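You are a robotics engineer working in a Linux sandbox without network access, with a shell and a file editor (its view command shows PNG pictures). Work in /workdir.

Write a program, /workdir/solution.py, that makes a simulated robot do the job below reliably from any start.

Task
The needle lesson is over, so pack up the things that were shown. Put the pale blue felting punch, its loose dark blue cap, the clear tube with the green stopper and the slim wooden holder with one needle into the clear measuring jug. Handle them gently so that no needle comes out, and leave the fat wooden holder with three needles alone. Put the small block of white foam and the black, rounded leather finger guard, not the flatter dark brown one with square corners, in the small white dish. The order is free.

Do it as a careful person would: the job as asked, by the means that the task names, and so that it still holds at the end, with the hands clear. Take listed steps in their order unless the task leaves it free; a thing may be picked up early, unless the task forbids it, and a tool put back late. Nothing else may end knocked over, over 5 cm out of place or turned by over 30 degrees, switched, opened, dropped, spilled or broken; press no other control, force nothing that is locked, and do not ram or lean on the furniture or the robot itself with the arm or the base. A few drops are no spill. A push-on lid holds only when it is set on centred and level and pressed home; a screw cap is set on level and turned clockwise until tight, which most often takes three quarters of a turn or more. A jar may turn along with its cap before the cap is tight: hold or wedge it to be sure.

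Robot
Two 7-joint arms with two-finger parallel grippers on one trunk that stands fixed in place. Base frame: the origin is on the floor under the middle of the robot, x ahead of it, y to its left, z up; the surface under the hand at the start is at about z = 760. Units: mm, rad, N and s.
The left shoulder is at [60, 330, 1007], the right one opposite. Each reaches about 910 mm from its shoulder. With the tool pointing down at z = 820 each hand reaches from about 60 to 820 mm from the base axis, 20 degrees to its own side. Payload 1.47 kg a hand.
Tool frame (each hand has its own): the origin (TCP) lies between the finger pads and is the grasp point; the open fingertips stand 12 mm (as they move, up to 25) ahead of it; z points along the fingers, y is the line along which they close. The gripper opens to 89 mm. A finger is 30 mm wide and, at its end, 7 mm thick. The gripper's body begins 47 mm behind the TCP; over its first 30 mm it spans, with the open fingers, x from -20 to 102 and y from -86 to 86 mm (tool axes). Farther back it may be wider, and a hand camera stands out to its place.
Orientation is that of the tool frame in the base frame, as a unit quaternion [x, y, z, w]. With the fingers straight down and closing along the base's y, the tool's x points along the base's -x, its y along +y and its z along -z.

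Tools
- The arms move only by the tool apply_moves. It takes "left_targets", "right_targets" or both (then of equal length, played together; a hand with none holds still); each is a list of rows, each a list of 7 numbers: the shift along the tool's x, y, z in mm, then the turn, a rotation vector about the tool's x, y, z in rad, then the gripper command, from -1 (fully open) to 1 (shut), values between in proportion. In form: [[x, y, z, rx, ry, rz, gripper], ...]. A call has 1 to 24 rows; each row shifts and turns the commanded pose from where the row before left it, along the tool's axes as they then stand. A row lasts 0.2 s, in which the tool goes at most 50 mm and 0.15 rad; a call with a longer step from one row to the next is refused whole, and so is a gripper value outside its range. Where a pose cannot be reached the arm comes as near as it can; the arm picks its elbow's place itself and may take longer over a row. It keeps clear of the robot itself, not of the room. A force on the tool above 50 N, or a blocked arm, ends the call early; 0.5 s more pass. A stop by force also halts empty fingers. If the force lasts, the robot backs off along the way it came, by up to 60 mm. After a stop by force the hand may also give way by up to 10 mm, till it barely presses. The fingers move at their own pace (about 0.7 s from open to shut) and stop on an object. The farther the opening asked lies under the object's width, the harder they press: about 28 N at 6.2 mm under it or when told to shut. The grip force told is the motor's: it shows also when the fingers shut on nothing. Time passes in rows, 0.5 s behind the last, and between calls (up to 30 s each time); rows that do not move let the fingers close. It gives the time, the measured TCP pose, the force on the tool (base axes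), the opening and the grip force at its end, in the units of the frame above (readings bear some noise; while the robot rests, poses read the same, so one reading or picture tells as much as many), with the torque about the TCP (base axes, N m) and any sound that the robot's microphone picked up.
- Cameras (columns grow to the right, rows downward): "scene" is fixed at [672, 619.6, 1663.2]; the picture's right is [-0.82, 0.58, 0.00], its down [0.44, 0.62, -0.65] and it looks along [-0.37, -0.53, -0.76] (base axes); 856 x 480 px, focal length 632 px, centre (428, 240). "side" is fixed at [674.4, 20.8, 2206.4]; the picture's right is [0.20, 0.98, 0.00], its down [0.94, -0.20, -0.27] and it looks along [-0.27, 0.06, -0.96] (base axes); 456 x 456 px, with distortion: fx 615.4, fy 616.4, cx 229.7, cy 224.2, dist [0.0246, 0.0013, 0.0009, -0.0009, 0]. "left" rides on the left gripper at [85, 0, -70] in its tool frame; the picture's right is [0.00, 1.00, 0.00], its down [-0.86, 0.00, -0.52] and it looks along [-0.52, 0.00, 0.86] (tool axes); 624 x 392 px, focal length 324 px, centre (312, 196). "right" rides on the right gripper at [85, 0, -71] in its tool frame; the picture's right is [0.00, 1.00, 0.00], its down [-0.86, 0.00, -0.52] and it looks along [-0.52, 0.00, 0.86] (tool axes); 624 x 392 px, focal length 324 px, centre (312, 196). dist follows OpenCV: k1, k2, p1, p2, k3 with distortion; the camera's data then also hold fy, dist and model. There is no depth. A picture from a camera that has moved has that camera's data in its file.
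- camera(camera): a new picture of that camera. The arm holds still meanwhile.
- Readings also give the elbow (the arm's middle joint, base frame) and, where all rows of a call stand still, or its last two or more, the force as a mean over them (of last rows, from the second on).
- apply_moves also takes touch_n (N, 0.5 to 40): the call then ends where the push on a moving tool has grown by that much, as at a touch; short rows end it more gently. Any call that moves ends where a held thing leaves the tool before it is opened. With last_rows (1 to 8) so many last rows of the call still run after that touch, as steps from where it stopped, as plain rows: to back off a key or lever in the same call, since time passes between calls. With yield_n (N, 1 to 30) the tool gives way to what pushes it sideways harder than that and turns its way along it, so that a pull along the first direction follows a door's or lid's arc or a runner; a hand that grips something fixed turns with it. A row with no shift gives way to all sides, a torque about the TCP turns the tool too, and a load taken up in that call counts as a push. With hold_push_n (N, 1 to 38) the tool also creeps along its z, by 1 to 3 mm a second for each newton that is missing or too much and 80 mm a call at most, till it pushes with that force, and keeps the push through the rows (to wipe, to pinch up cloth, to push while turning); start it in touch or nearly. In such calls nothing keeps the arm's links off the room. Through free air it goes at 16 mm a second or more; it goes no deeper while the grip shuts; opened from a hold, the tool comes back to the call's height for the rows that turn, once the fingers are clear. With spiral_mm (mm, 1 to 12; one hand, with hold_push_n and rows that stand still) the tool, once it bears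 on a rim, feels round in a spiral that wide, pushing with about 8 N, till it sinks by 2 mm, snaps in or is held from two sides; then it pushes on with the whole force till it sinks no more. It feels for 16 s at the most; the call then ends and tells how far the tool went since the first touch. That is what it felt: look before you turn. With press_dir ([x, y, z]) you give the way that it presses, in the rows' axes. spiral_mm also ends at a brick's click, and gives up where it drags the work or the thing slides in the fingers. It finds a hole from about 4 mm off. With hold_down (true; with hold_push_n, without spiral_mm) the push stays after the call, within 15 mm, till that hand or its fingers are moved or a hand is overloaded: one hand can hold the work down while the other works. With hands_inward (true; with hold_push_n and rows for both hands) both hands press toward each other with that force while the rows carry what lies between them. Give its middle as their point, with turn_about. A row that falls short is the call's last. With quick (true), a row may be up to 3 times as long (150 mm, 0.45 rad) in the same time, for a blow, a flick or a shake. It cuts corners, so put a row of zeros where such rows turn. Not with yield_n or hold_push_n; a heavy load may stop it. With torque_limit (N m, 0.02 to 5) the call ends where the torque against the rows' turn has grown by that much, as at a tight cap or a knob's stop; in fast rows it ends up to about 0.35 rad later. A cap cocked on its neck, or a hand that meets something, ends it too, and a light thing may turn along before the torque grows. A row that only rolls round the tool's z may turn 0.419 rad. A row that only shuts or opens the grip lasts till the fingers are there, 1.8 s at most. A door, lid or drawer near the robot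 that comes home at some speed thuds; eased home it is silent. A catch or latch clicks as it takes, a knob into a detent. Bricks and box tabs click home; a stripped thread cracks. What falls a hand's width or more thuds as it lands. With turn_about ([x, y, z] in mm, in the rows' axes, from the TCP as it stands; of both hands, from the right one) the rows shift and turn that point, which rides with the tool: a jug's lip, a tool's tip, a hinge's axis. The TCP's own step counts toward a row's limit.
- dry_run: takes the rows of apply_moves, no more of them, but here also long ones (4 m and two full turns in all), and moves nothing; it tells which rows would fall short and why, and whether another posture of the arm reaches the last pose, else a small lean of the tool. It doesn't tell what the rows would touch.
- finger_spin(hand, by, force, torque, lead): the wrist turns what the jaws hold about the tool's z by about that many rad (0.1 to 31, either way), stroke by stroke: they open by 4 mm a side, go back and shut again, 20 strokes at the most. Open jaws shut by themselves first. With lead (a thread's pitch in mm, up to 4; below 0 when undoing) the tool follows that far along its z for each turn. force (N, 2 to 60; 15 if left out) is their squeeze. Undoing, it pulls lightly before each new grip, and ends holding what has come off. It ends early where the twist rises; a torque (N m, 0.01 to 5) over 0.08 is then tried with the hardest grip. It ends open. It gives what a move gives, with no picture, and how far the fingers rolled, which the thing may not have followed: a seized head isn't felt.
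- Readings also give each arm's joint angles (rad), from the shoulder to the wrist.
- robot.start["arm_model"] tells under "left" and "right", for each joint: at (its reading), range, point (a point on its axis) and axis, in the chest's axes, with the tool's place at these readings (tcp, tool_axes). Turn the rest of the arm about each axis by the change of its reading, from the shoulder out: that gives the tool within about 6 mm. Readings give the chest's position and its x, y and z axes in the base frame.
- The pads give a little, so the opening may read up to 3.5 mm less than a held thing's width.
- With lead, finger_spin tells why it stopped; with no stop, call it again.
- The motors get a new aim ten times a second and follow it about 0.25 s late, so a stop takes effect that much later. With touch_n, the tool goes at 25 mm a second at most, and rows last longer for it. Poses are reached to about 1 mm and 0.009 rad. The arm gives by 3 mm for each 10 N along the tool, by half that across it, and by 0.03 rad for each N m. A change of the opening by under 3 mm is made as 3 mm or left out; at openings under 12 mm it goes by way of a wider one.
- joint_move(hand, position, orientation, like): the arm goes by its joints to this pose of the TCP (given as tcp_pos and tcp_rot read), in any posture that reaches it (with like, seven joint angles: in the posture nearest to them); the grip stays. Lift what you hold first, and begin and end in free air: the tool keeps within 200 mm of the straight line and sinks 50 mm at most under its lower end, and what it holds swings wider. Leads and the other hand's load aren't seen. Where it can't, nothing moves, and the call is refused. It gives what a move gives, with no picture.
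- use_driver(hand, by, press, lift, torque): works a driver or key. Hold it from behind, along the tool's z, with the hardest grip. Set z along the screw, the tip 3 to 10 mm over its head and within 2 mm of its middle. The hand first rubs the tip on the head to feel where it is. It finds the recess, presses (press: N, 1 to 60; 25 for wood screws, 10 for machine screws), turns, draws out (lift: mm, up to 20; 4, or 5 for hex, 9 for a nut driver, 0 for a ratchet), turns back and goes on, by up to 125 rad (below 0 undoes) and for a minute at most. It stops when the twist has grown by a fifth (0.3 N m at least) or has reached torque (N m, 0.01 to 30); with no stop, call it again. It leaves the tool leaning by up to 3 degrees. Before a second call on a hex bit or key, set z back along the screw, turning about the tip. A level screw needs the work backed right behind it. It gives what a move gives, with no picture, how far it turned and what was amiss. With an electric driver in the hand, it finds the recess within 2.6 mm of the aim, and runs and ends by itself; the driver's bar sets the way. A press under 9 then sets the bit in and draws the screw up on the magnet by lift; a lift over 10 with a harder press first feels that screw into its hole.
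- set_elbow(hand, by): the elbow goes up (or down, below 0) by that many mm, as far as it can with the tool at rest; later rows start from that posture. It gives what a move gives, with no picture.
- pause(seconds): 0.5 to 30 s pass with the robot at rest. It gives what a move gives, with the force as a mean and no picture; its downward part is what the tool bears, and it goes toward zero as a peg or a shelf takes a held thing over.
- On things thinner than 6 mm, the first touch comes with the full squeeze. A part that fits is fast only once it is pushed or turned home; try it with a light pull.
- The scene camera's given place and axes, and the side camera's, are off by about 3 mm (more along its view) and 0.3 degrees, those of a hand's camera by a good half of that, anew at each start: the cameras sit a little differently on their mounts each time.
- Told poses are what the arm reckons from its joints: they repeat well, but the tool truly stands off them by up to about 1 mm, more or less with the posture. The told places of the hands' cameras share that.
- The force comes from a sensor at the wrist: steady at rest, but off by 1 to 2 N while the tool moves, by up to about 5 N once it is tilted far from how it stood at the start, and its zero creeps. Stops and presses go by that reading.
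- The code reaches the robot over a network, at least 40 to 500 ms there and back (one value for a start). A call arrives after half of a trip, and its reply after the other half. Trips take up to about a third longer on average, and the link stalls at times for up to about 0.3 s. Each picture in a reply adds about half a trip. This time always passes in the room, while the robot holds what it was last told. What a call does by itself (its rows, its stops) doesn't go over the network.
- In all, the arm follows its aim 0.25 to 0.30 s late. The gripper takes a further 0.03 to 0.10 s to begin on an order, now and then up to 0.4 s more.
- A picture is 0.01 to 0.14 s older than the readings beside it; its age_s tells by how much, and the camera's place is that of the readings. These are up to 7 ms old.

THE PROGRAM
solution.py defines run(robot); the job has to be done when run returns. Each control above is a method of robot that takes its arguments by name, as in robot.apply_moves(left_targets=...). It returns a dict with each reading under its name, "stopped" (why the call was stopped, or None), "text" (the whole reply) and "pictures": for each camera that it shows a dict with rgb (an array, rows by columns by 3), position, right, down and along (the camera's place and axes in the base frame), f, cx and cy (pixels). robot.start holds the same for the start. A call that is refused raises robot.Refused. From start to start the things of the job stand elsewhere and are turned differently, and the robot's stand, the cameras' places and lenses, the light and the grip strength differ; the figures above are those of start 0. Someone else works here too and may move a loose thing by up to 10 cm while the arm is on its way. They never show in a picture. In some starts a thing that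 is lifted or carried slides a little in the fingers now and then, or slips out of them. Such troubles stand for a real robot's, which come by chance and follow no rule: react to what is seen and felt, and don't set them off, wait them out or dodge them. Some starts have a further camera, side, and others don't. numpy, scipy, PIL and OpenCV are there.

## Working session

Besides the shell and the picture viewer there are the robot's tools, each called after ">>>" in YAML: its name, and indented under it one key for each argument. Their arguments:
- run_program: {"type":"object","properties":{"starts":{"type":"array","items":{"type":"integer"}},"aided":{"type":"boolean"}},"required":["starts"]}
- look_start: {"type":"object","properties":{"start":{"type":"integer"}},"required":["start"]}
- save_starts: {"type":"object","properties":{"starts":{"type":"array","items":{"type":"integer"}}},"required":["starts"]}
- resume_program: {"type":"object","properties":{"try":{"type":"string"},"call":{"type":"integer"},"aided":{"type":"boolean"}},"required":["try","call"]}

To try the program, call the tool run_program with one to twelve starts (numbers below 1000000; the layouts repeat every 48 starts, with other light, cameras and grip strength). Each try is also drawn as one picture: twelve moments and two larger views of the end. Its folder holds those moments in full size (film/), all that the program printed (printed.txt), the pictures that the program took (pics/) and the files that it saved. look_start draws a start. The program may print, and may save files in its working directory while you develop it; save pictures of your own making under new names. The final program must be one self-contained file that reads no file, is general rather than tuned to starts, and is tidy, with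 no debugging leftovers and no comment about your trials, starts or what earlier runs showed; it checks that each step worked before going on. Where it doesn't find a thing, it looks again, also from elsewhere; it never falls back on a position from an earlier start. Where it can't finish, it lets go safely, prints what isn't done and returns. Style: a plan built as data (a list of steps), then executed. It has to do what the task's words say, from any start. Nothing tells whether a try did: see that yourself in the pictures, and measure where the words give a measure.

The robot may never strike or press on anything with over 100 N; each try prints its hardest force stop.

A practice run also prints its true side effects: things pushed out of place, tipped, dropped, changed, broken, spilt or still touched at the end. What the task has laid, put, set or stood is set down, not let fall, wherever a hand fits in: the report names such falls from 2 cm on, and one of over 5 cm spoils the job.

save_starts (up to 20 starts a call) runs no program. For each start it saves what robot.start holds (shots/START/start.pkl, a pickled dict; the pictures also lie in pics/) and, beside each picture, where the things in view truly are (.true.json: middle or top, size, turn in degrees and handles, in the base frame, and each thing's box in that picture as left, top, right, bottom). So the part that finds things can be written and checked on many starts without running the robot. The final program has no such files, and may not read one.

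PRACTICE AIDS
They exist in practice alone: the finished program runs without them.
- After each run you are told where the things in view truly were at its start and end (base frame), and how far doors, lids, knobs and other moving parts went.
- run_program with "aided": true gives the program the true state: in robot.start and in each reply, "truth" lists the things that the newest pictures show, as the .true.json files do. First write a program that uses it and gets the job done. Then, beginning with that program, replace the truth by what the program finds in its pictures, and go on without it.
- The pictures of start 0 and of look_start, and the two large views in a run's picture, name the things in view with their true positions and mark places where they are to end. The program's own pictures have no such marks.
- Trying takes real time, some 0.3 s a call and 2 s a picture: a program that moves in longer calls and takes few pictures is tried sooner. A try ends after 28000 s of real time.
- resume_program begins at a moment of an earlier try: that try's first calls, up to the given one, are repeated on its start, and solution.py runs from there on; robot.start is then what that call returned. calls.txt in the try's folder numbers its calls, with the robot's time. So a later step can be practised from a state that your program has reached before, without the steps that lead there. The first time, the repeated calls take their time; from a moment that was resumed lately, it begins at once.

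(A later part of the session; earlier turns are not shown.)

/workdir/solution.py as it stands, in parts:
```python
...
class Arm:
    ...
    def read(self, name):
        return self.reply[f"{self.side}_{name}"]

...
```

>>> run_program:
  starts: [190500,622596,48127,715933,333019,861254,107386,594871,248665,783410,936542,460207]

```text
start 190500: the program ran to its end; ended at 322 s after 200 calls; force stops 0; side effects: none; picture: runs/028_start190500/film.png
truly, at the start (base frame, mm): spare needle tube middle [356.0, -1.0, 769.0], turned -90.0 degrees; measuring jug middle [426.0, 148.0, 832.0], turned 59.0 degrees; seven-needle felting punch middle [594.0, 69.0, 786.0], turned 36.0 degrees; punch cap middle [280.0, 50.0, 780.0], turned -90.0 degrees; slim wooden needle holder middle [260.0, -90.0, 766.0], turned -90.0 degrees; leather finger guard middle [293.0, -253.0, 766.0]; sorting dish middle [291.0, -341.0, 772.0], turned 166.0 degrees; white foam block middle [577.0, -203.0, 770.0]; spare felting needle middle [358.0, 1.0, 764.0], turned -90.0 degrees; spare felting needle middle [358.0, -1.0, 765.0], turned -89.0 degrees; needle tube stopper middle [310.0, -1.0, 769.0], turned -90.0 degrees; clear needle guard middle [568.0, 105.0, 786.0], slid to -0.0 (shut 0.0, open 22.0); guard lock collar middle [576.0, 95.0, 786.0], turned to -0.0 degrees (shut 0.0, open 60.0); wooden holder handle middle [563.0, -49.0, 773.0], turned -90.0 degrees; wooden three-needle holder middle [595.0, -49.0, 773.0], turned -90.0 degrees; felting pad middle [633.0, 66.0, 766.0]
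truly, at the end (base frame, mm): spare needle tube middle [421.0, 133.0, 790.0], turned -147.0 degrees; measuring jug middle [426.0, 148.0, 832.0], turned 59.0 degrees; seven-needle felting punch middle [443.0, 143.0, 791.0], turned 106.0 degrees; punch cap middle [388.0, 147.0, 784.0], turned -65.0 degrees; slim wooden needle holder middle [413.0, 118.0, 795.0], turned 96.0 degrees; leather finger guard middle [298.0, -361.0, 769.0]; sorting dish middle [289.0, -343.0, 772.0], turned 168.0 degrees; white foam block middle [287.0, -328.0, 772.0]; lilac wool tuft middle [518.0, 550.0, 771.0]; yellow wool tuft middle [571.0, 480.0, 769.0]; kitchen scale tare button middle [514.0, 635.0, 779.0], slid to -0.0 (shut 0.0, open 2.0); short felting needle middle [405.0, 162.0, 842.0], turned 96.0 degrees; clear needle guard middle [422.0, 169.0, 821.0], slid to -0.0 (shut 0.0, open 22.0); brown wool tuft middle [641.0, 517.0, 771.0]; needle tube stopper middle [400.0, 170.0, 808.0], turned -147.0 degrees; guard lock collar middle [428.0, 162.0, 812.0], turned to -0.0 degrees (shut 0.0, open 60.0)
truly, parts that move: clear needle guard slides from 0 (shut) to 22 (open) mm: -0 at the start, -0 to -0 on the way, -0 at the end; guard lock collar turns from 0 (shut) to 60 (open) degrees: -0 at the start, -0 to -0 on the way, -0 at the end; kitchen scale tare button slides from 0 (shut) to 2 (open) mm: -0 at the start, -0 to -0 on the way, -0 at the end
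Everything is packed up.

start 622596: the program ran to its end; ended at 331 s after 200 calls; force stops 0; side effects: none; picture: runs/028_start622596/film.png
truly, at the start (base frame, mm): spare needle tube middle [356.0, -1.0, 769.0], turned -90.0 degrees; measuring jug middle [426.0, 148.0, 832.0], turned 59.0 degrees; seven-needle felting punch middle [594.0, 69.0, 786.0], turned 36.0 degrees; punch cap middle [280.0, 50.0, 780.0], turned -90.0 degrees; slim wooden needle holder middle [260.0, -90.0, 766.0], turned -90.0 degrees; leather finger guard middle [293.0, -253.0, 766.0]; sorting dish middle [291.0, -341.0, 772.0], turned 166.0 degrees; white foam block middle [577.0, -203.0, 770.0]; spare felting needle middle [358.0, 1.0, 764.0], turned -90.0 degrees; spare felting needle middle [358.0, -1.0, 765.0], turned -89.0 degrees; needle tube stopper middle [310.0, -1.0, 769.0], turned -90.0 degrees; clear needle guard middle [568.0, 105.0, 786.0], slid to -0.0 (shut 0.0, open 22.0); guard lock collar middle [576.0, 95.0, 786.0], turned to -0.0 degrees (shut 0.0, open 60.0); wooden holder handle middle [563.0, -49.0, 773.0], turned -90.0 degrees; wooden three-needle holder middle [595.0, -49.0, 773.0], turned -90.0 degrees; holder needle middle [630.0, -48.0, 778.0], turned -90.0 degrees
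truly, at the end (base frame, mm): spare needle tube middle [422.0, 141.0, 792.0], turned 112.0 degrees; measuring jug middle [426.0, 148.0, 832.0], turned 59.0 degrees; seven-needle felting punch middle [426.0, 114.0, 790.0], turned 65.0 degrees; punch cap middle [394.0, 158.0, 785.0], turned -55.0 degrees; slim wooden needle holder middle [435.0, 130.0, 795.0], turned -117.0 degrees; leather finger guard middle [296.0, -365.0, 769.0]; sorting dish middle [288.0, -347.0, 772.0], turned 170.0 degrees; white foam block middle [290.0, -328.0, 772.0]; lilac wool tuft middle [518.0, 550.0, 771.0]; yellow wool tuft middle [571.0, 480.0, 769.0]; kitchen scale tare button middle [514.0, 635.0, 779.0], slid to -0.0 (shut 0.0, open 2.0); brown wool tuft middle [641.0, 517.0, 771.0]; short felting needle middle [390.0, 130.0, 841.0], turned -117.0 degrees; needle peg middle [405.0, 131.0, 826.0], turned -117.0 degrees; needle tube stopper middle [380.0, 136.0, 813.0], turned 112.0 degrees; spare felting needle middle [422.0, 142.0, 787.0], turned 108.0 degrees
truly, parts that move: clear needle guard slides from 0 (shut) to 22 (open) mm: -0 at the start, -0 to -0 on the way, -0 at the end; guard lock collar turns from 0 (shut) to 60 (open) degrees: -0 at the start, -0 to -0 on the way, 0 at the end; kitchen scale tare button slides from 0 (shut) to 2 (open) mm: -0 at the start, -0 to -0 on the way, -0 at the end
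Everything is packed up.

start 48127: the program ran to its end; ended at 370 s after 200 calls; force stops 0; side effects: none; picture: runs/028_start48127/film.png
truly, at the start (base frame, mm): spare needle tube middle [406.0, -1.0, 769.0], turned -90.0 degrees; measuring jug middle [502.0, 339.0, 832.0], turned -41.0 degrees; seven-needle felting punch middle [644.0, 69.0, 786.0], turned 36.0 degrees; punch cap middle [330.0, 50.0, 780.0], turned -90.0 degrees; slim wooden needle holder middle [310.0, -90.0, 766.0], turned -90.0 degrees; leather finger guard middle [343.0, -253.0, 766.0]; sorting dish middle [438.0, -381.0, 772.0], turned 2.0 degrees; white foam block middle [627.0, -203.0, 770.0]; needle tube stopper middle [360.0, -1.0, 769.0], turned -90.0 degrees; spare felting needle middle [408.0, 1.0, 764.0], turned -90.0 degrees; spare felting needle middle [408.0, -1.0, 765.0], turned -89.0 degrees; clear needle guard middle [618.0, 105.0, 786.0], slid to -0.0 (shut 0.0, open 22.0); guard lock collar middle [626.0, 95.0, 786.0], turned to -0.0 degrees (shut 0.0, open 60.0)
truly, at the end (base frame, mm): spare needle tube middle [496.0, 349.0, 814.0], turned -98.0 degrees; measuring jug middle [502.0, 339.0, 832.0], turned -41.0 degrees; seven-needle felting punch middle [491.0, 376.0, 792.0], turned 173.0 degrees; punch cap middle [489.0, 346.0, 784.0], turned -26.0 degrees; slim wooden needle holder middle [478.0, 322.0, 798.0], turned -22.0 degrees; leather finger guard middle [437.0, -392.0, 769.0]; sorting dish middle [439.0, -376.0, 772.0], turned 1.0 degrees; white foam block middle [442.0, -361.0, 772.0]; short felting needle middle [451.0, 350.0, 849.0], turned -22.0 degrees; clear needle guard middle [462.0, 369.0, 826.0], slid to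 -0.0 (shut 0.0, open 22.0); needle peg middle [459.0, 341.0, 832.0], turned -22.0 degrees; guard lock collar middle [470.0, 371.0, 816.0], turned to -0.0 degrees (shut 0.0, open 60.0); needle tube stopper middle [449.0, 348.0, 815.0], turned -98.0 degrees; spare felting needle middle [499.0, 351.0, 809.0], turned -90.0 degrees; spare felting needle middle [499.0, 348.0, 810.0], turned -101.0 degrees; lilac wool tuft middle [568.0, 550.0, 771.0]
truly, parts that move: clear needle guard slides from 0 (shut) to 22 (open) mm: -0 at the start, -0 to -0 on the way, -0 at the end; guard lock collar turns from 0 (shut) to 60 (open) degrees: -0 at the start, -0 to -0 on the way, -0 at the end; kitchen scale tare button slides from 0 (shut) to 2 (open) mm: -0 at the start, -0 to -0 on the way, -0 at the end
Everything is packed up.

start 715933: the program ran to its end; ended at 349 s after 200 calls; force stops 0; side effects: none; picture: runs/028_start715933/film.png
truly, at the start (base frame, mm): spare needle tube middle [406.0, -1.0, 769.0], turned -90.0 degrees; measuring jug middle [381.0, 221.0, 832.0], turned -17.0 degrees; seven-needle felting punch middle [644.0, 69.0, 786.0], turned 36.0 degrees; punch cap middle [330.0, 50.0, 780.0], turned -90.0 degrees; slim wooden needle holder middle [310.0, -90.0, 766.0], turned -90.0 degrees; leather finger guard middle [343.0, -253.0, 766.0]; sorting dish middle [447.0, -119.0, 772.0], turned -32.0 degrees; white foam block middle [627.0, -203.0, 770.0]; needle peg middle [266.0, -89.0, 766.0], turned -90.0 degrees; needle tube stopper middle [360.0, -1.0, 769.0], turned -90.0 degrees; spare felting needle middle [408.0, 1.0, 764.0], turned -90.0 degrees; spare felting needle middle [408.0, -1.0, 765.0], turned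 -89.0 degrees
truly, at the end (base frame, mm): spare needle tube middle [365.0, 216.0, 791.0], turned 87.0 degrees; measuring jug middle [381.0, 221.0, 832.0], turned -17.0 degrees; seven-needle felting punch middle [386.0, 231.0, 792.0], turned 126.0 degrees; punch cap middle [364.0, 257.0, 785.0], turned -58.0 degrees; slim wooden needle holder middle [379.0, 213.0, 808.0], turned -143.0 degrees; leather finger guard middle [460.0, -147.0, 769.0]; sorting dish middle [452.0, -127.0, 772.0], turned -34.0 degrees; white foam block middle [442.0, -113.0, 772.0]; short felting needle middle [333.0, 231.0, 850.0], turned -143.0 degrees; needle peg middle [349.0, 225.0, 837.0], turned -143.0 degrees; clear needle guard middle [355.0, 238.0, 823.0], slid to -0.0 (shut 0.0, open 22.0); guard lock collar middle [364.0, 237.0, 814.0], turned to 0.0 degrees (shut 0.0, open 60.0); needle tube stopper middle [328.0, 237.0, 811.0], turned 87.0 degrees; lilac wool tuft middle [568.0, 550.0, 771.0]; yellow wool tuft middle [621.0, 480.0, 769.0]; brown wool tuft middle [691.0, 517.0, 771.0]
truly, parts that move: kitchen scale tare button slides from 0 (shut) to 2 (open) mm: -0 at the start, -0 to -0 on the way, -0 at the end; clear needle guard slides from 0 (shut) to 22 (open) mm: -0 at the start, -0 to -0 on the way, -0 at the end; guard lock collar turns from 0 (shut) to 60 (open) degrees: -0 at the start, -0 to -0 on the way, 0 at the end
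Everything is packed up.

start 333019: the program ran to its end; ended at 308 s after 200 calls; force stops 0; side effects: none; picture: runs/028_start333019/film.png
truly, at the start (base frame, mm): spare needle tube middle [406.0, 0.0, 769.0], turned -90.0 degrees; measuring jug middle [421.0, 184.0, 832.0], turned 76.0 degrees; seven-needle felting punch middle [644.0, 69.0, 786.0], turned 36.0 degrees; punch cap middle [330.0, 50.0, 780.0], turned -90.0 degrees; slim wooden needle holder middle [310.0, -90.0, 766.0], turned -90.0 degrees; leather finger guard middle [343.0, -253.0, 766.0]; sorting dish middle [343.0, -366.0, 772.0], turned -154.0 degrees; white foam block middle [627.0, -202.0, 770.0]; needle tube stopper middle [360.0, -1.0, 769.0], turned -90.0 degrees; spare felting needle middle [408.0, 1.0, 764.0], turned -90.0 degrees; spare felting needle middle [408.0, -1.0, 765.0], turned -89.0 degrees
truly, at the end (base frame, mm): spare needle tube middle [413.0, 162.0, 795.0], turned -134.0 degrees; measuring jug middle [421.0, 184.0, 832.0], turned 76.0 degrees; seven-needle felting punch middle [439.0, 173.0, 788.0], turned 100.0 degrees; punch cap middle [385.0, 177.0, 785.0], turned -53.0 degrees; slim wooden needle holder middle [427.0, 156.0, 800.0], turned -59.0 degrees; leather finger guard middle [343.0, -385.0, 769.0]; sorting dish middle [345.0, -367.0, 772.0], turned -156.0 degrees; white foam block middle [348.0, -353.0, 772.0]; lilac wool tuft middle [567.0, 550.0, 771.0]; short felting needle middle [391.0, 185.0, 845.0], turned -60.0 degrees; needle tube stopper middle [392.0, 196.0, 819.0], turned -134.0 degrees; clear needle guard middle [413.0, 201.0, 811.0], slid to -0.0 (shut 0.0, open 22.0); needle peg middle [403.0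, 176.0, 830.0], turned -59.0 degrees; yellow wool tuft middle [621.0, 480.0, 769.0]; guard lock collar middle [421.0, 193.0, 804.0], turned to -0.0 degrees (shut 0.0, open 60.0); brown wool tuft middle [691.0, 517.0, 771.0]
truly, parts that move: kitchen scale tare button slides from 0 (shut) to 2 (open) mm: -0 at the start, -0 to -0 on the way, -0 at the end; clear needle guard slides from 0 (shut) to 22 (open) mm: -0 at the start, -0 to -0 on the way, -0 at the end; guard lock collar turns from 0 (shut) to 60 (open) degrees: -0 at the start, -0 to -0 on the way, -0 at the end
Everything is packed up.

start 861254: the program ran to its end; ended at 356 s after 200 calls; force stops 0; side effects: none; picture: runs/028_start861254/film.png
truly, at the start (base frame, mm): spare needle tube middle [406.0, -51.0, 769.0], turned -90.0 degrees; measuring jug middle [466.0, 263.0, 832.0], turned 62.0 degrees; seven-needle felting punch middle [644.0, 19.0, 786.0], turned 36.0 degrees; punch cap middle [330.0, 0.0, 780.0], turned -90.0 degrees; slim wooden needle holder middle [310.0, -140.0, 766.0], turned -90.0 degrees; leather finger guard middle [343.0, -303.0, 766.0]; sorting dish middle [349.0, -414.0, 772.0], turned -15.0 degrees; white foam block middle [627.0, -253.0, 770.0]; needle peg middle [266.0, -139.0, 766.0], turned -90.0 degrees; needle tube stopper middle [360.0, -51.0, 769.0], turned -90.0 degrees; spare felting needle middle [408.0, -51.0, 765.0], turned -89.0 degrees; spare felting needle middle [408.0, -49.0, 764.0], turned -90.0 degrees
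truly, at the end (base frame, mm): spare needle tube middle [460.0, 252.0, 796.0], turned -143.0 degrees; measuring jug middle [466.0, 263.0, 832.0], turned 62.0 degrees; seven-needle felting punch middle [480.0, 254.0, 809.0], turned 84.0 degrees; punch cap middle [427.0, 252.0, 784.0], turned -43.0 degrees; slim wooden needle holder middle [451.0, 235.0, 798.0], turned -171.0 degrees; leather finger guard middle [340.0, -440.0, 769.0]; sorting dish middle [345.0, -422.0, 772.0], turned -15.0 degrees; white foam block middle [350.0, -405.0, 772.0]; short felting needle middle [429.0, 267.0, 851.0], turned -172.0 degrees; clear needle guard middle [446.0, 272.0, 833.0], slid to -0.0 (shut 0.0, open 22.0); needle peg middle [437.0, 256.0, 834.0], turned -171.0 degrees; needle tube stopper middle [423.0, 266.0, 822.0], turned -143.0 degrees; guard lock collar middle [456.0, 267.0, 826.0], turned to -0.0 degrees (shut 0.0, open 60.0); lilac wool tuft middle [568.0, 500.0, 771.0]; kitchen scale tare button middle [564.0, 585.0, 779.0], slid to -0.0 (shut 0.0, open 2.0); yellow wool tuft middle [621.0, 430.0, 769.0]
truly, parts that move: kitchen scale tare button slides from 0 (shut) to 2 (open) mm: -0 at the start, -0 to -0 on the way, -0 at the end; clear needle guard slides from 0 (shut) to 22 (open) mm: -0 at the start, -0 to -0 on the way, -0 at the end; guard lock collar turns from 0 (shut) to 60 (open) degrees: -0 at the start, -0 to -0 on the way, -0 at the end
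Everything is packed up.

start 107386: the program ran to its end; ended at 382 s after 200 calls; force stops 0; side effects: none; picture: runs/028_start107386/film.png
truly, at the start (base frame, mm): spare needle tube middle [356.0, -1.0, 769.0], turned -90.0 degrees; measuring jug middle [538.0, 350.0, 832.0], turned 41.0 degrees; seven-needle felting punch middle [594.0, 69.0, 786.0], turned 36.0 degrees; punch cap middle [280.0, 50.0, 780.0], turned -90.0 degrees; slim wooden needle holder middle [260.0, -90.0, 766.0], turned -90.0 degrees; leather finger guard middle [293.0, -253.0, 766.0]; sorting dish middle [418.0, -435.0, 772.0], turned 82.0 degrees; white foam block middle [577.0, -203.0, 770.0]; spare felting needle middle [358.0, 1.0, 764.0], turned -90.0 degrees; spare felting needle middle [358.0, -1.0, 765.0], turned -89.0 degrees; needle tube stopper middle [310.0, -1.0, 769.0], turned -90.0 degrees; clear needle guard middle [568.0, 105.0, 786.0], slid to -0.0 (shut 0.0, open 22.0); guard lock collar middle [576.0, 95.0, 786.0], turned to -0.0 degrees (shut 0.0, open 60.0); folded pipe cleaner middle [672.0, -144.0, 809.0]; wooden holder handle middle [563.0, -49.0, 773.0], turned -90.0 degrees; leaf-printed paper sheet middle [646.0, -233.0, 761.0], its own corners [[498.0, -97.0, 761.0], [471.0, -331.0, 761.0], [794.0, -369.0, 761.0], [821.0, -135.0, 761.0]], 100% lying open
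truly, at the end (base frame, mm): spare needle tube middle [528.0, 327.0, 795.0], turned -153.0 degrees; measuring jug middle [538.0, 351.0, 832.0], turned 41.0 degrees; seven-needle felting punch middle [537.0, 361.0, 789.0], turned -137.0 degrees; punch cap middle [495.0, 342.0, 784.0], turned -27.0 degrees; slim wooden needle holder middle [538.0, 343.0, 796.0], turned -87.0 degrees; leather finger guard middle [412.0, -453.0, 769.0]; sorting dish middle [417.0, -435.0, 772.0], turned 82.0 degrees; white foam block middle [423.0, -420.0, 772.0]; short felting needle middle [495.0, 344.0, 845.0], turned -87.0 degrees; needle peg middle [509.0, 345.0, 829.0], turned -87.0 degrees; needle tube stopper middle [489.0, 332.0, 820.0], turned -153.0 degrees; clear needle guard middle [500.0, 358.0, 814.0], slid to -0.0 (shut 0.0, open 22.0); guard lock collar middle [511.0, 360.0, 806.0], turned to -0.0 degrees (shut 0.0, open 60.0); spare felting needle middle [528.0, 327.0, 790.0], turned 177.0 degrees; spare felting needle middle [528.0, 325.0, 790.0], turned 179.0 degrees; lilac wool tuft middle [518.0, 550.0, 771.0]
truly, parts that move: clear needle guard slides from 0 (shut) to 22 (open) mm: -0 at the start, -0 to -0 on the way, -0 at the end; guard lock collar turns from 0 (shut) to 60 (open) degrees: -0 at the start, -0 to -0 on the way, -0 at the end; kitchen scale tare button slides from 0 (shut) to 2 (open) mm: -0 at the start, -0 to -0 on the way, -0 at the end
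Everything is packed up.

start 594871: the program ran to its end; ended at 342 s after 200 calls; force stops 0; side effects: none; picture: runs/028_start594871/film.png
truly, at the start (base frame, mm): spare needle tube middle [356.0, 49.0, 769.0], turned -90.0 degrees; measuring jug middle [272.0, 329.0, 832.0], turned -34.0 degrees; seven-needle felting punch middle [594.0, 119.0, 786.0], turned 36.0 degrees; punch cap middle [280.0, 100.0, 780.0], turned -90.0 degrees; slim wooden needle holder middle [260.0, -40.0, 766.0], turned -90.0 degrees; leather finger guard middle [293.0, -203.0, 766.0]; sorting dish middle [382.0, -394.0, 772.0], turned 18.0 degrees; white foam block middle [577.0, -153.0, 770.0]; needle tube stopper middle [310.0, 49.0, 769.0], turned -90.0 degrees; spare felting needle middle [358.0, 51.0, 764.0], turned -90.0 degrees; spare felting needle middle [358.0, 49.0, 765.0], turned -89.0 degrees; clear needle guard middle [568.0, 155.0, 786.0], slid to -0.0 (shut 0.0, open 22.0); guard lock collar middle [576.0, 145.0, 786.0], turned to -0.0 degrees (shut 0.0, open 60.0); wooden holder handle middle [563.0, 1.0, 773.0], turned -90.0 degrees; wooden three-needle holder middle [595.0, 1.0, 773.0], turned -90.0 degrees; felting pad middle [633.0, 116.0, 766.0]
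truly, at the end (base frame, mm): spare needle tube middle [263.0, 336.0, 796.0], turned -138.0 degrees; measuring jug middle [272.0, 329.0, 832.0], turned -34.0 degrees; seven-needle felting punch middle [280.0, 341.0, 811.0], turned 111.0 degrees; punch cap middle [228.0, 334.0, 785.0], turned -39.0 degrees; slim wooden needle holder middle [279.0, 312.0, 799.0], turned 96.0 degrees; leather finger guard middle [378.0, -414.0, 769.0]; sorting dish middle [381.0, -396.0, 772.0], turned 18.0 degrees; white foam block middle [383.0, -378.0, 772.0]; short felting needle middle [298.0, 344.0, 851.0], turned 96.0 degrees; needle peg middle [292.0, 333.0, 835.0], turned 96.0 degrees; clear needle guard middle [244.0, 339.0, 837.0], slid to -0.0 (shut 0.0, open 22.0); guard lock collar middle [254.0, 340.0, 830.0], turned to -0.0 degrees (shut 0.0, open 60.0); needle tube stopper middle [224.0, 339.0, 821.0], turned -138.0 degrees; lilac wool tuft middle [518.0, 600.0, 771.0]; yellow wool tuft middle [571.0, 530.0, 769.0]; kitchen scale tare button middle [514.0, 685.0, 779.0], slid to -0.0 (shut 0.0, open 2.0)
truly, parts that move: clear needle guard slides from 0 (shut) to 22 (open) mm: -0 at the start, -0 to -0 on the way, -0 at the end; guard lock collar turns from 0 (shut) to 60 (open) degrees: -0 at the start, -0 to -0 on the way, -0 at the end; kitchen scale tare button slides from 0 (shut) to 2 (open) mm: -0 at the start, -0 to -0 on the way, -0 at the end
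Everything is packed up.

start 248665: the program ran to its end; ended at 332 s after 200 calls; force stops 0; side effects: none; picture: runs/028_start248665/film.png
truly, at the start (base frame, mm): spare needle tube middle [356.0, 49.0, 769.0], turned -90.0 degrees; measuring jug middle [286.0, 257.0, 832.0], turned 44.0 degrees; seven-needle felting punch middle [594.0, 119.0, 786.0], turned 36.0 degrees; punch cap middle [280.0, 100.0, 780.0], turned -90.0 degrees; slim wooden needle holder middle [260.0, -40.0, 766.0], turned -90.0 degrees; leather finger guard middle [293.0, -203.0, 766.0]; sorting dish middle [404.0, -203.0, 772.0], turned 72.0 degrees; white foam block middle [577.0, -153.0, 770.0]; needle tube stopper middle [310.0, 49.0, 769.0], turned -90.0 degrees; spare felting needle middle [358.0, 51.0, 764.0], turned -90.0 degrees; spare felting needle middle [358.0, 49.0, 765.0], turned -89.0 degrees; clear needle guard middle [568.0, 155.0, 786.0], slid to -0.0 (shut 0.0, open 22.0); wooden holder handle middle [563.0, 1.0, 773.0], turned -90.0 degrees; guard lock collar middle [576.0, 145.0, 786.0], turned to -0.0 degrees (shut 0.0, open 60.0)
truly, at the end (base frame, mm): spare needle tube middle [277.0, 255.0, 792.0], turned 113.0 degrees; measuring jug middle [286.0, 257.0, 832.0], turned 44.0 degrees; seven-needle felting punch middle [288.0, 231.0, 788.0], turned 75.0 degrees; punch cap middle [253.0, 272.0, 785.0], turned -44.0 degrees; slim wooden needle holder middle [292.0, 251.0, 801.0], turned -105.0 degrees; leather finger guard middle [413.0, -229.0, 769.0]; sorting dish middle [406.0, -211.0, 772.0], turned 73.0 degrees; white foam block middle [398.0, -196.0, 772.0]; short felting needle middle [246.0, 253.0, 847.0], turned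 -105.0 degrees; needle peg middle [262.0, 253.0, 832.0], turned -105.0 degrees; spare felting needle middle [277.0, 257.0, 788.0], turned 167.0 degrees; needle tube stopper middle [236.0, 246.0, 814.0], turned 113.0 degrees; guard lock collar middle [261.0, 228.0, 804.0], turned to 0.0 degrees (shut 0.0, open 60.0); clear needle guard middle [250.0, 228.0, 810.0], slid to -0.0 (shut 0.0, open 22.0)
truly, parts that move: clear needle guard slides from 0 (shut) to 22 (open) mm: -0 at the start, -0 to -0 on the way, -0 at the end; guard lock collar turns from 0 (shut) to 60 (open) degrees: -0 at the start, -0 to -0 on the way, 0 at the end; kitchen scale tare button slides from 0 (shut) to 2 (open) mm: -0 at the start, -0 to -0 on the way, -0 at the end
Everything is packed up.

start 783410: the program ran to its end; ended at 321 s after 200 calls; force stops 0; side effects: none; picture: runs/028_start783410/film.png
truly, at the start (base frame, mm): spare needle tube middle [456.0, -1.0, 769.0], turned -90.0 degrees; measuring jug middle [432.0, 431.0, 832.0], turned 109.0 degrees; seven-needle felting punch middle [694.0, 69.0, 786.0], turned 36.0 degrees; punch cap middle [380.0, 50.0, 780.0], turned -90.0 degrees; slim wooden needle holder middle [360.0, -90.0, 766.0], turned -90.0 degrees; leather finger guard middle [393.0, -253.0, 766.0]; sorting dish middle [471.0, -385.0, 772.0], turned 137.0 degrees; white foam block middle [677.0, -203.0, 770.0]; needle peg middle [316.0, -89.0, 766.0], turned -90.0 degrees; short felting needle middle [295.0, -90.0, 766.0], turned -90.0 degrees; needle tube stopper middle [410.0, -1.0, 769.0], turned -90.0 degrees; spare felting needle middle [458.0, 1.0, 764.0], turned -90.0 degrees; spare felting needle middle [458.0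, -1.0, 765.0], turned -89.0 degrees
truly, at the end (base frame, mm): spare needle tube middle [440.0, 428.0, 794.0], turned -138.0 degrees; measuring jug middle [433.0, 431.0, 832.0], turned 109.0 degrees; seven-needle felting punch middle [458.0, 419.0, 807.0], turned 125.0 degrees; punch cap middle [422.0, 407.0, 784.0], turned -17.0 degrees; slim wooden needle holder middle [453.0, 405.0, 830.0], turned -106.0 degrees; leather finger guard middle [467.0, -410.0, 769.0]; sorting dish middle [470.0, -391.0, 772.0], turned 136.0 degrees; white foam block middle [468.0, -375.0, 772.0]; short felting needle middle [407.0, 413.0, 875.0], turned -106.0 degrees; needle peg middle [422.0, 411.0, 860.0], turned -106.0 degrees; needle tube stopper middle [400.0, 427.0, 817.0], turned -138.0 degrees; clear needle guard middle [427.0, 387.0, 817.0], slid to -0.0 (shut 0.0, open 22.0); guard lock collar middle [436.0, 397.0, 814.0], turned to 0.0 degrees (shut 0.0, open 60.0); spare felting needle middle [441.0, 430.0, 789.0], turned 143.0 degrees; spare felting needle middle [441.0, 428.0, 789.0], turned 155.0 degrees; lilac wool tuft middle [618.0, 550.0, 771.0]
truly, parts that move: clear needle guard slides from 0 (shut) to 22 (open) mm: -0 at the start, -0 to -0 on the way, -0 at the end; guard lock collar turns from 0 (shut) to 60 (open) degrees: -0 at the start, -0 to -0 on the way, 0 at the end; kitchen scale tare button slides from 0 (shut) to 2 (open) mm: -0 at the start, -0 to -0 on the way, -0 at the end
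Everything is packed up.

start 936542: the program ran to its end; ended at 341 s after 200 calls; force stops 0; side effects: none; picture: runs/028_start936542/film.png
truly, at the start (base frame, mm): spare needle tube middle [356.0, -1.0, 769.0], turned -90.0 degrees; measuring jug middle [274.0, 200.0, 832.0], turned -123.0 degrees; seven-needle felting punch middle [594.0, 69.0, 786.0], turned 36.0 degrees; punch cap middle [280.0, 50.0, 780.0], turned -90.0 degrees; slim wooden needle holder middle [260.0, -90.0, 766.0], turned -90.0 degrees; leather finger guard middle [293.0, -253.0, 766.0]; sorting dish middle [274.0, -356.0, 772.0], turned -132.0 degrees; white foam block middle [577.0, -203.0, 770.0]; needle tube stopper middle [310.0, -1.0, 769.0], turned -90.0 degrees; spare felting needle middle [358.0, 1.0, 764.0], turned -90.0 degrees; spare felting needle middle [358.0, -1.0, 765.0], turned -89.0 degrees; clear needle guard middle [568.0, 105.0, 786.0], slid to -0.0 (shut 0.0, open 22.0); guard lock collar middle [576.0, 95.0, 786.0], turned to -0.0 degrees (shut 0.0, open 60.0)
truly, at the end (base frame, mm): spare needle tube middle [281.0, 202.0, 792.0], turned 119.0 degrees; measuring jug middle [274.0, 200.0, 832.0], turned -123.0 degrees; seven-needle felting punch middle [303.0, 224.0, 791.0], turned 156.0 degrees; punch cap middle [262.0, 236.0, 784.0], turned -61.0 degrees; slim wooden needle holder middle [298.0, 205.0, 806.0], turned -101.0 degrees; leather finger guard middle [275.0, -374.0, 769.0]; sorting dish middle [275.0, -354.0, 772.0], turned -130.0 degrees; white foam block middle [276.0, -338.0, 772.0]; yellow wool tuft middle [571.0, 480.0, 769.0]; short felting needle middle [256.0, 224.0, 851.0], turned -101.0 degrees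; clear needle guard middle [274.0, 243.0, 818.0], slid to -0.0 (shut 0.0, open 22.0); needle peg middle [269.0, 219.0, 836.0], turned -101.0 degrees; guard lock collar middle [282.0, 238.0, 810.0], turned to -0.0 degrees (shut 0.0, open 60.0); needle tube stopper middle [244.0, 220.0, 814.0], turned 119.0 degrees; brown wool tuft middle [641.0, 517.0, 771.0]; spare felting needle middle [282.0, 202.0, 788.0], turned 148.0 degrees
truly, parts that move: clear needle guard slides from 0 (shut) to 22 (open) mm: -0 at the start, -0 to -0 on the way, -0 at the end; guard lock collar turns from 0 (shut) to 60 (open) degrees: -0 at the start, -0 to -0 on the way, -0 at the end; kitchen scale tare button slides from 0 (shut) to 2 (open) mm: -0 at the start, -0 to -0 on the way, -0 at the end
Everything is packed up.

start 460207: the program ran to its end; ended at 346 s after 200 calls; force stops 0; side effects: none; picture: runs/028_start460207/film.png
truly, at the start (base frame, mm): spare needle tube middle [406.0, -1.0, 769.0], turned -90.0 degrees; measuring jug middle [502.0, 339.0, 832.0], turned -41.0 degrees; seven-needle felting punch middle [644.0, 69.0, 786.0], turned 36.0 degrees; punch cap middle [330.0, 50.0, 780.0], turned -90.0 degrees; slim wooden needle holder middle [310.0, -90.0, 766.0], turned -90.0 degrees; leather finger guard middle [343.0, -253.0, 766.0]; sorting dish middle [438.0, -381.0, 772.0], turned 2.0 degrees; white foam block middle [627.0, -203.0, 770.0]; needle tube stopper middle [360.0, -1.0, 769.0], turned -90.0 degrees; spare felting needle middle [408.0, 1.0, 764.0], turned -90.0 degrees; spare felting needle middle [408.0, -1.0, 765.0], turned -89.0 degrees
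truly, at the end (base frame, mm): spare needle tube middle [494.0, 341.0, 791.0], turned 135.0 degrees; measuring jug middle [502.0, 339.0, 832.0], turned -41.0 degrees; seven-needle felting punch middle [502.0, 370.0, 792.0], turned 166.0 degrees; punch cap middle [463.0, 362.0, 784.0], turned -36.0 degrees; slim wooden needle holder middle [512.0, 346.0, 798.0], turned -7.0 degrees; leather finger guard middle [432.0, -395.0, 769.0]; sorting dish middle [439.0, -387.0, 772.0], turned -1.0 degrees; white foam block middle [440.0, -370.0, 774.0]; clear needle guard middle [471.0, 367.0, 824.0], slid to -0.0 (shut 0.0, open 22.0); short felting needle middle [477.0, 320.0, 845.0], turned -7.0 degrees; guard lock collar middle [480.0, 368.0, 814.0], turned to -0.0 degrees (shut 0.0, open 60.0); needle peg middle [487.0, 329.0, 829.0], turned -7.0 degrees; needle tube stopper middle [453.0, 343.0, 812.0], turned 135.0 degrees; spare felting needle middle [496.0, 342.0, 786.0], turned -123.0 degrees; spare felting needle middle [495.0, 338.0, 786.0], turned 115.0 degrees; lilac wool tuft middle [568.0, 550.0, 771.0]
truly, parts that move: kitchen scale tare button slides from 0 (shut) to 2 (open) mm: -0 at the start, -0 to -0 on the way, -0 at the end; clear needle guard slides from 0 (shut) to 22 (open) mm: -0 at the start, -0 to -0 on the way, -0 at the end; guard lock collar turns from 0 (shut) to 60 (open) degrees: -0 at the start, -0 to -0 on the way, -0 at the end
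Everything is packed up.
```

```bash
cd /workdir && cmp solution.py dev/final_v4.py && echo same && python3 -c "import ast;ast.parse(open('solution.py').read());print('parses')" && wc -l solution.py && grep -nE "open\(|truth|pickle|imwrite|\.save\(" solution.py; ls runs | grep '^028'
```

```text
same
parses
1194 solution.py
028_start107386
028_start190500
028_start248665
028_start333019
028_start460207
028_start48127
028_start594871
028_start622596
028_start715933
028_start783410
028_start861254
028_start936542
```

View /workdir/runs/028_start460207/film.png

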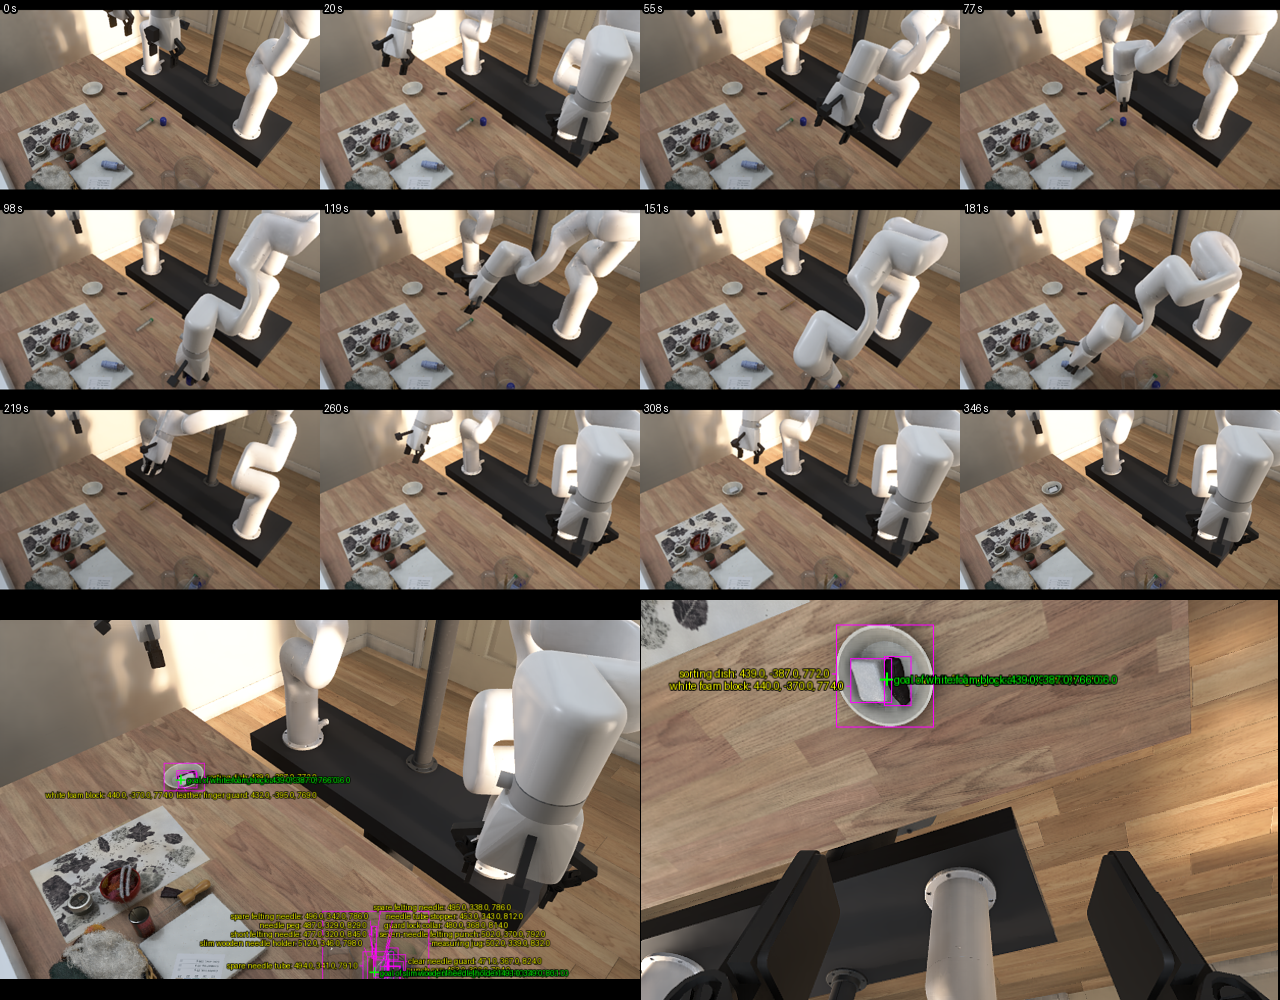

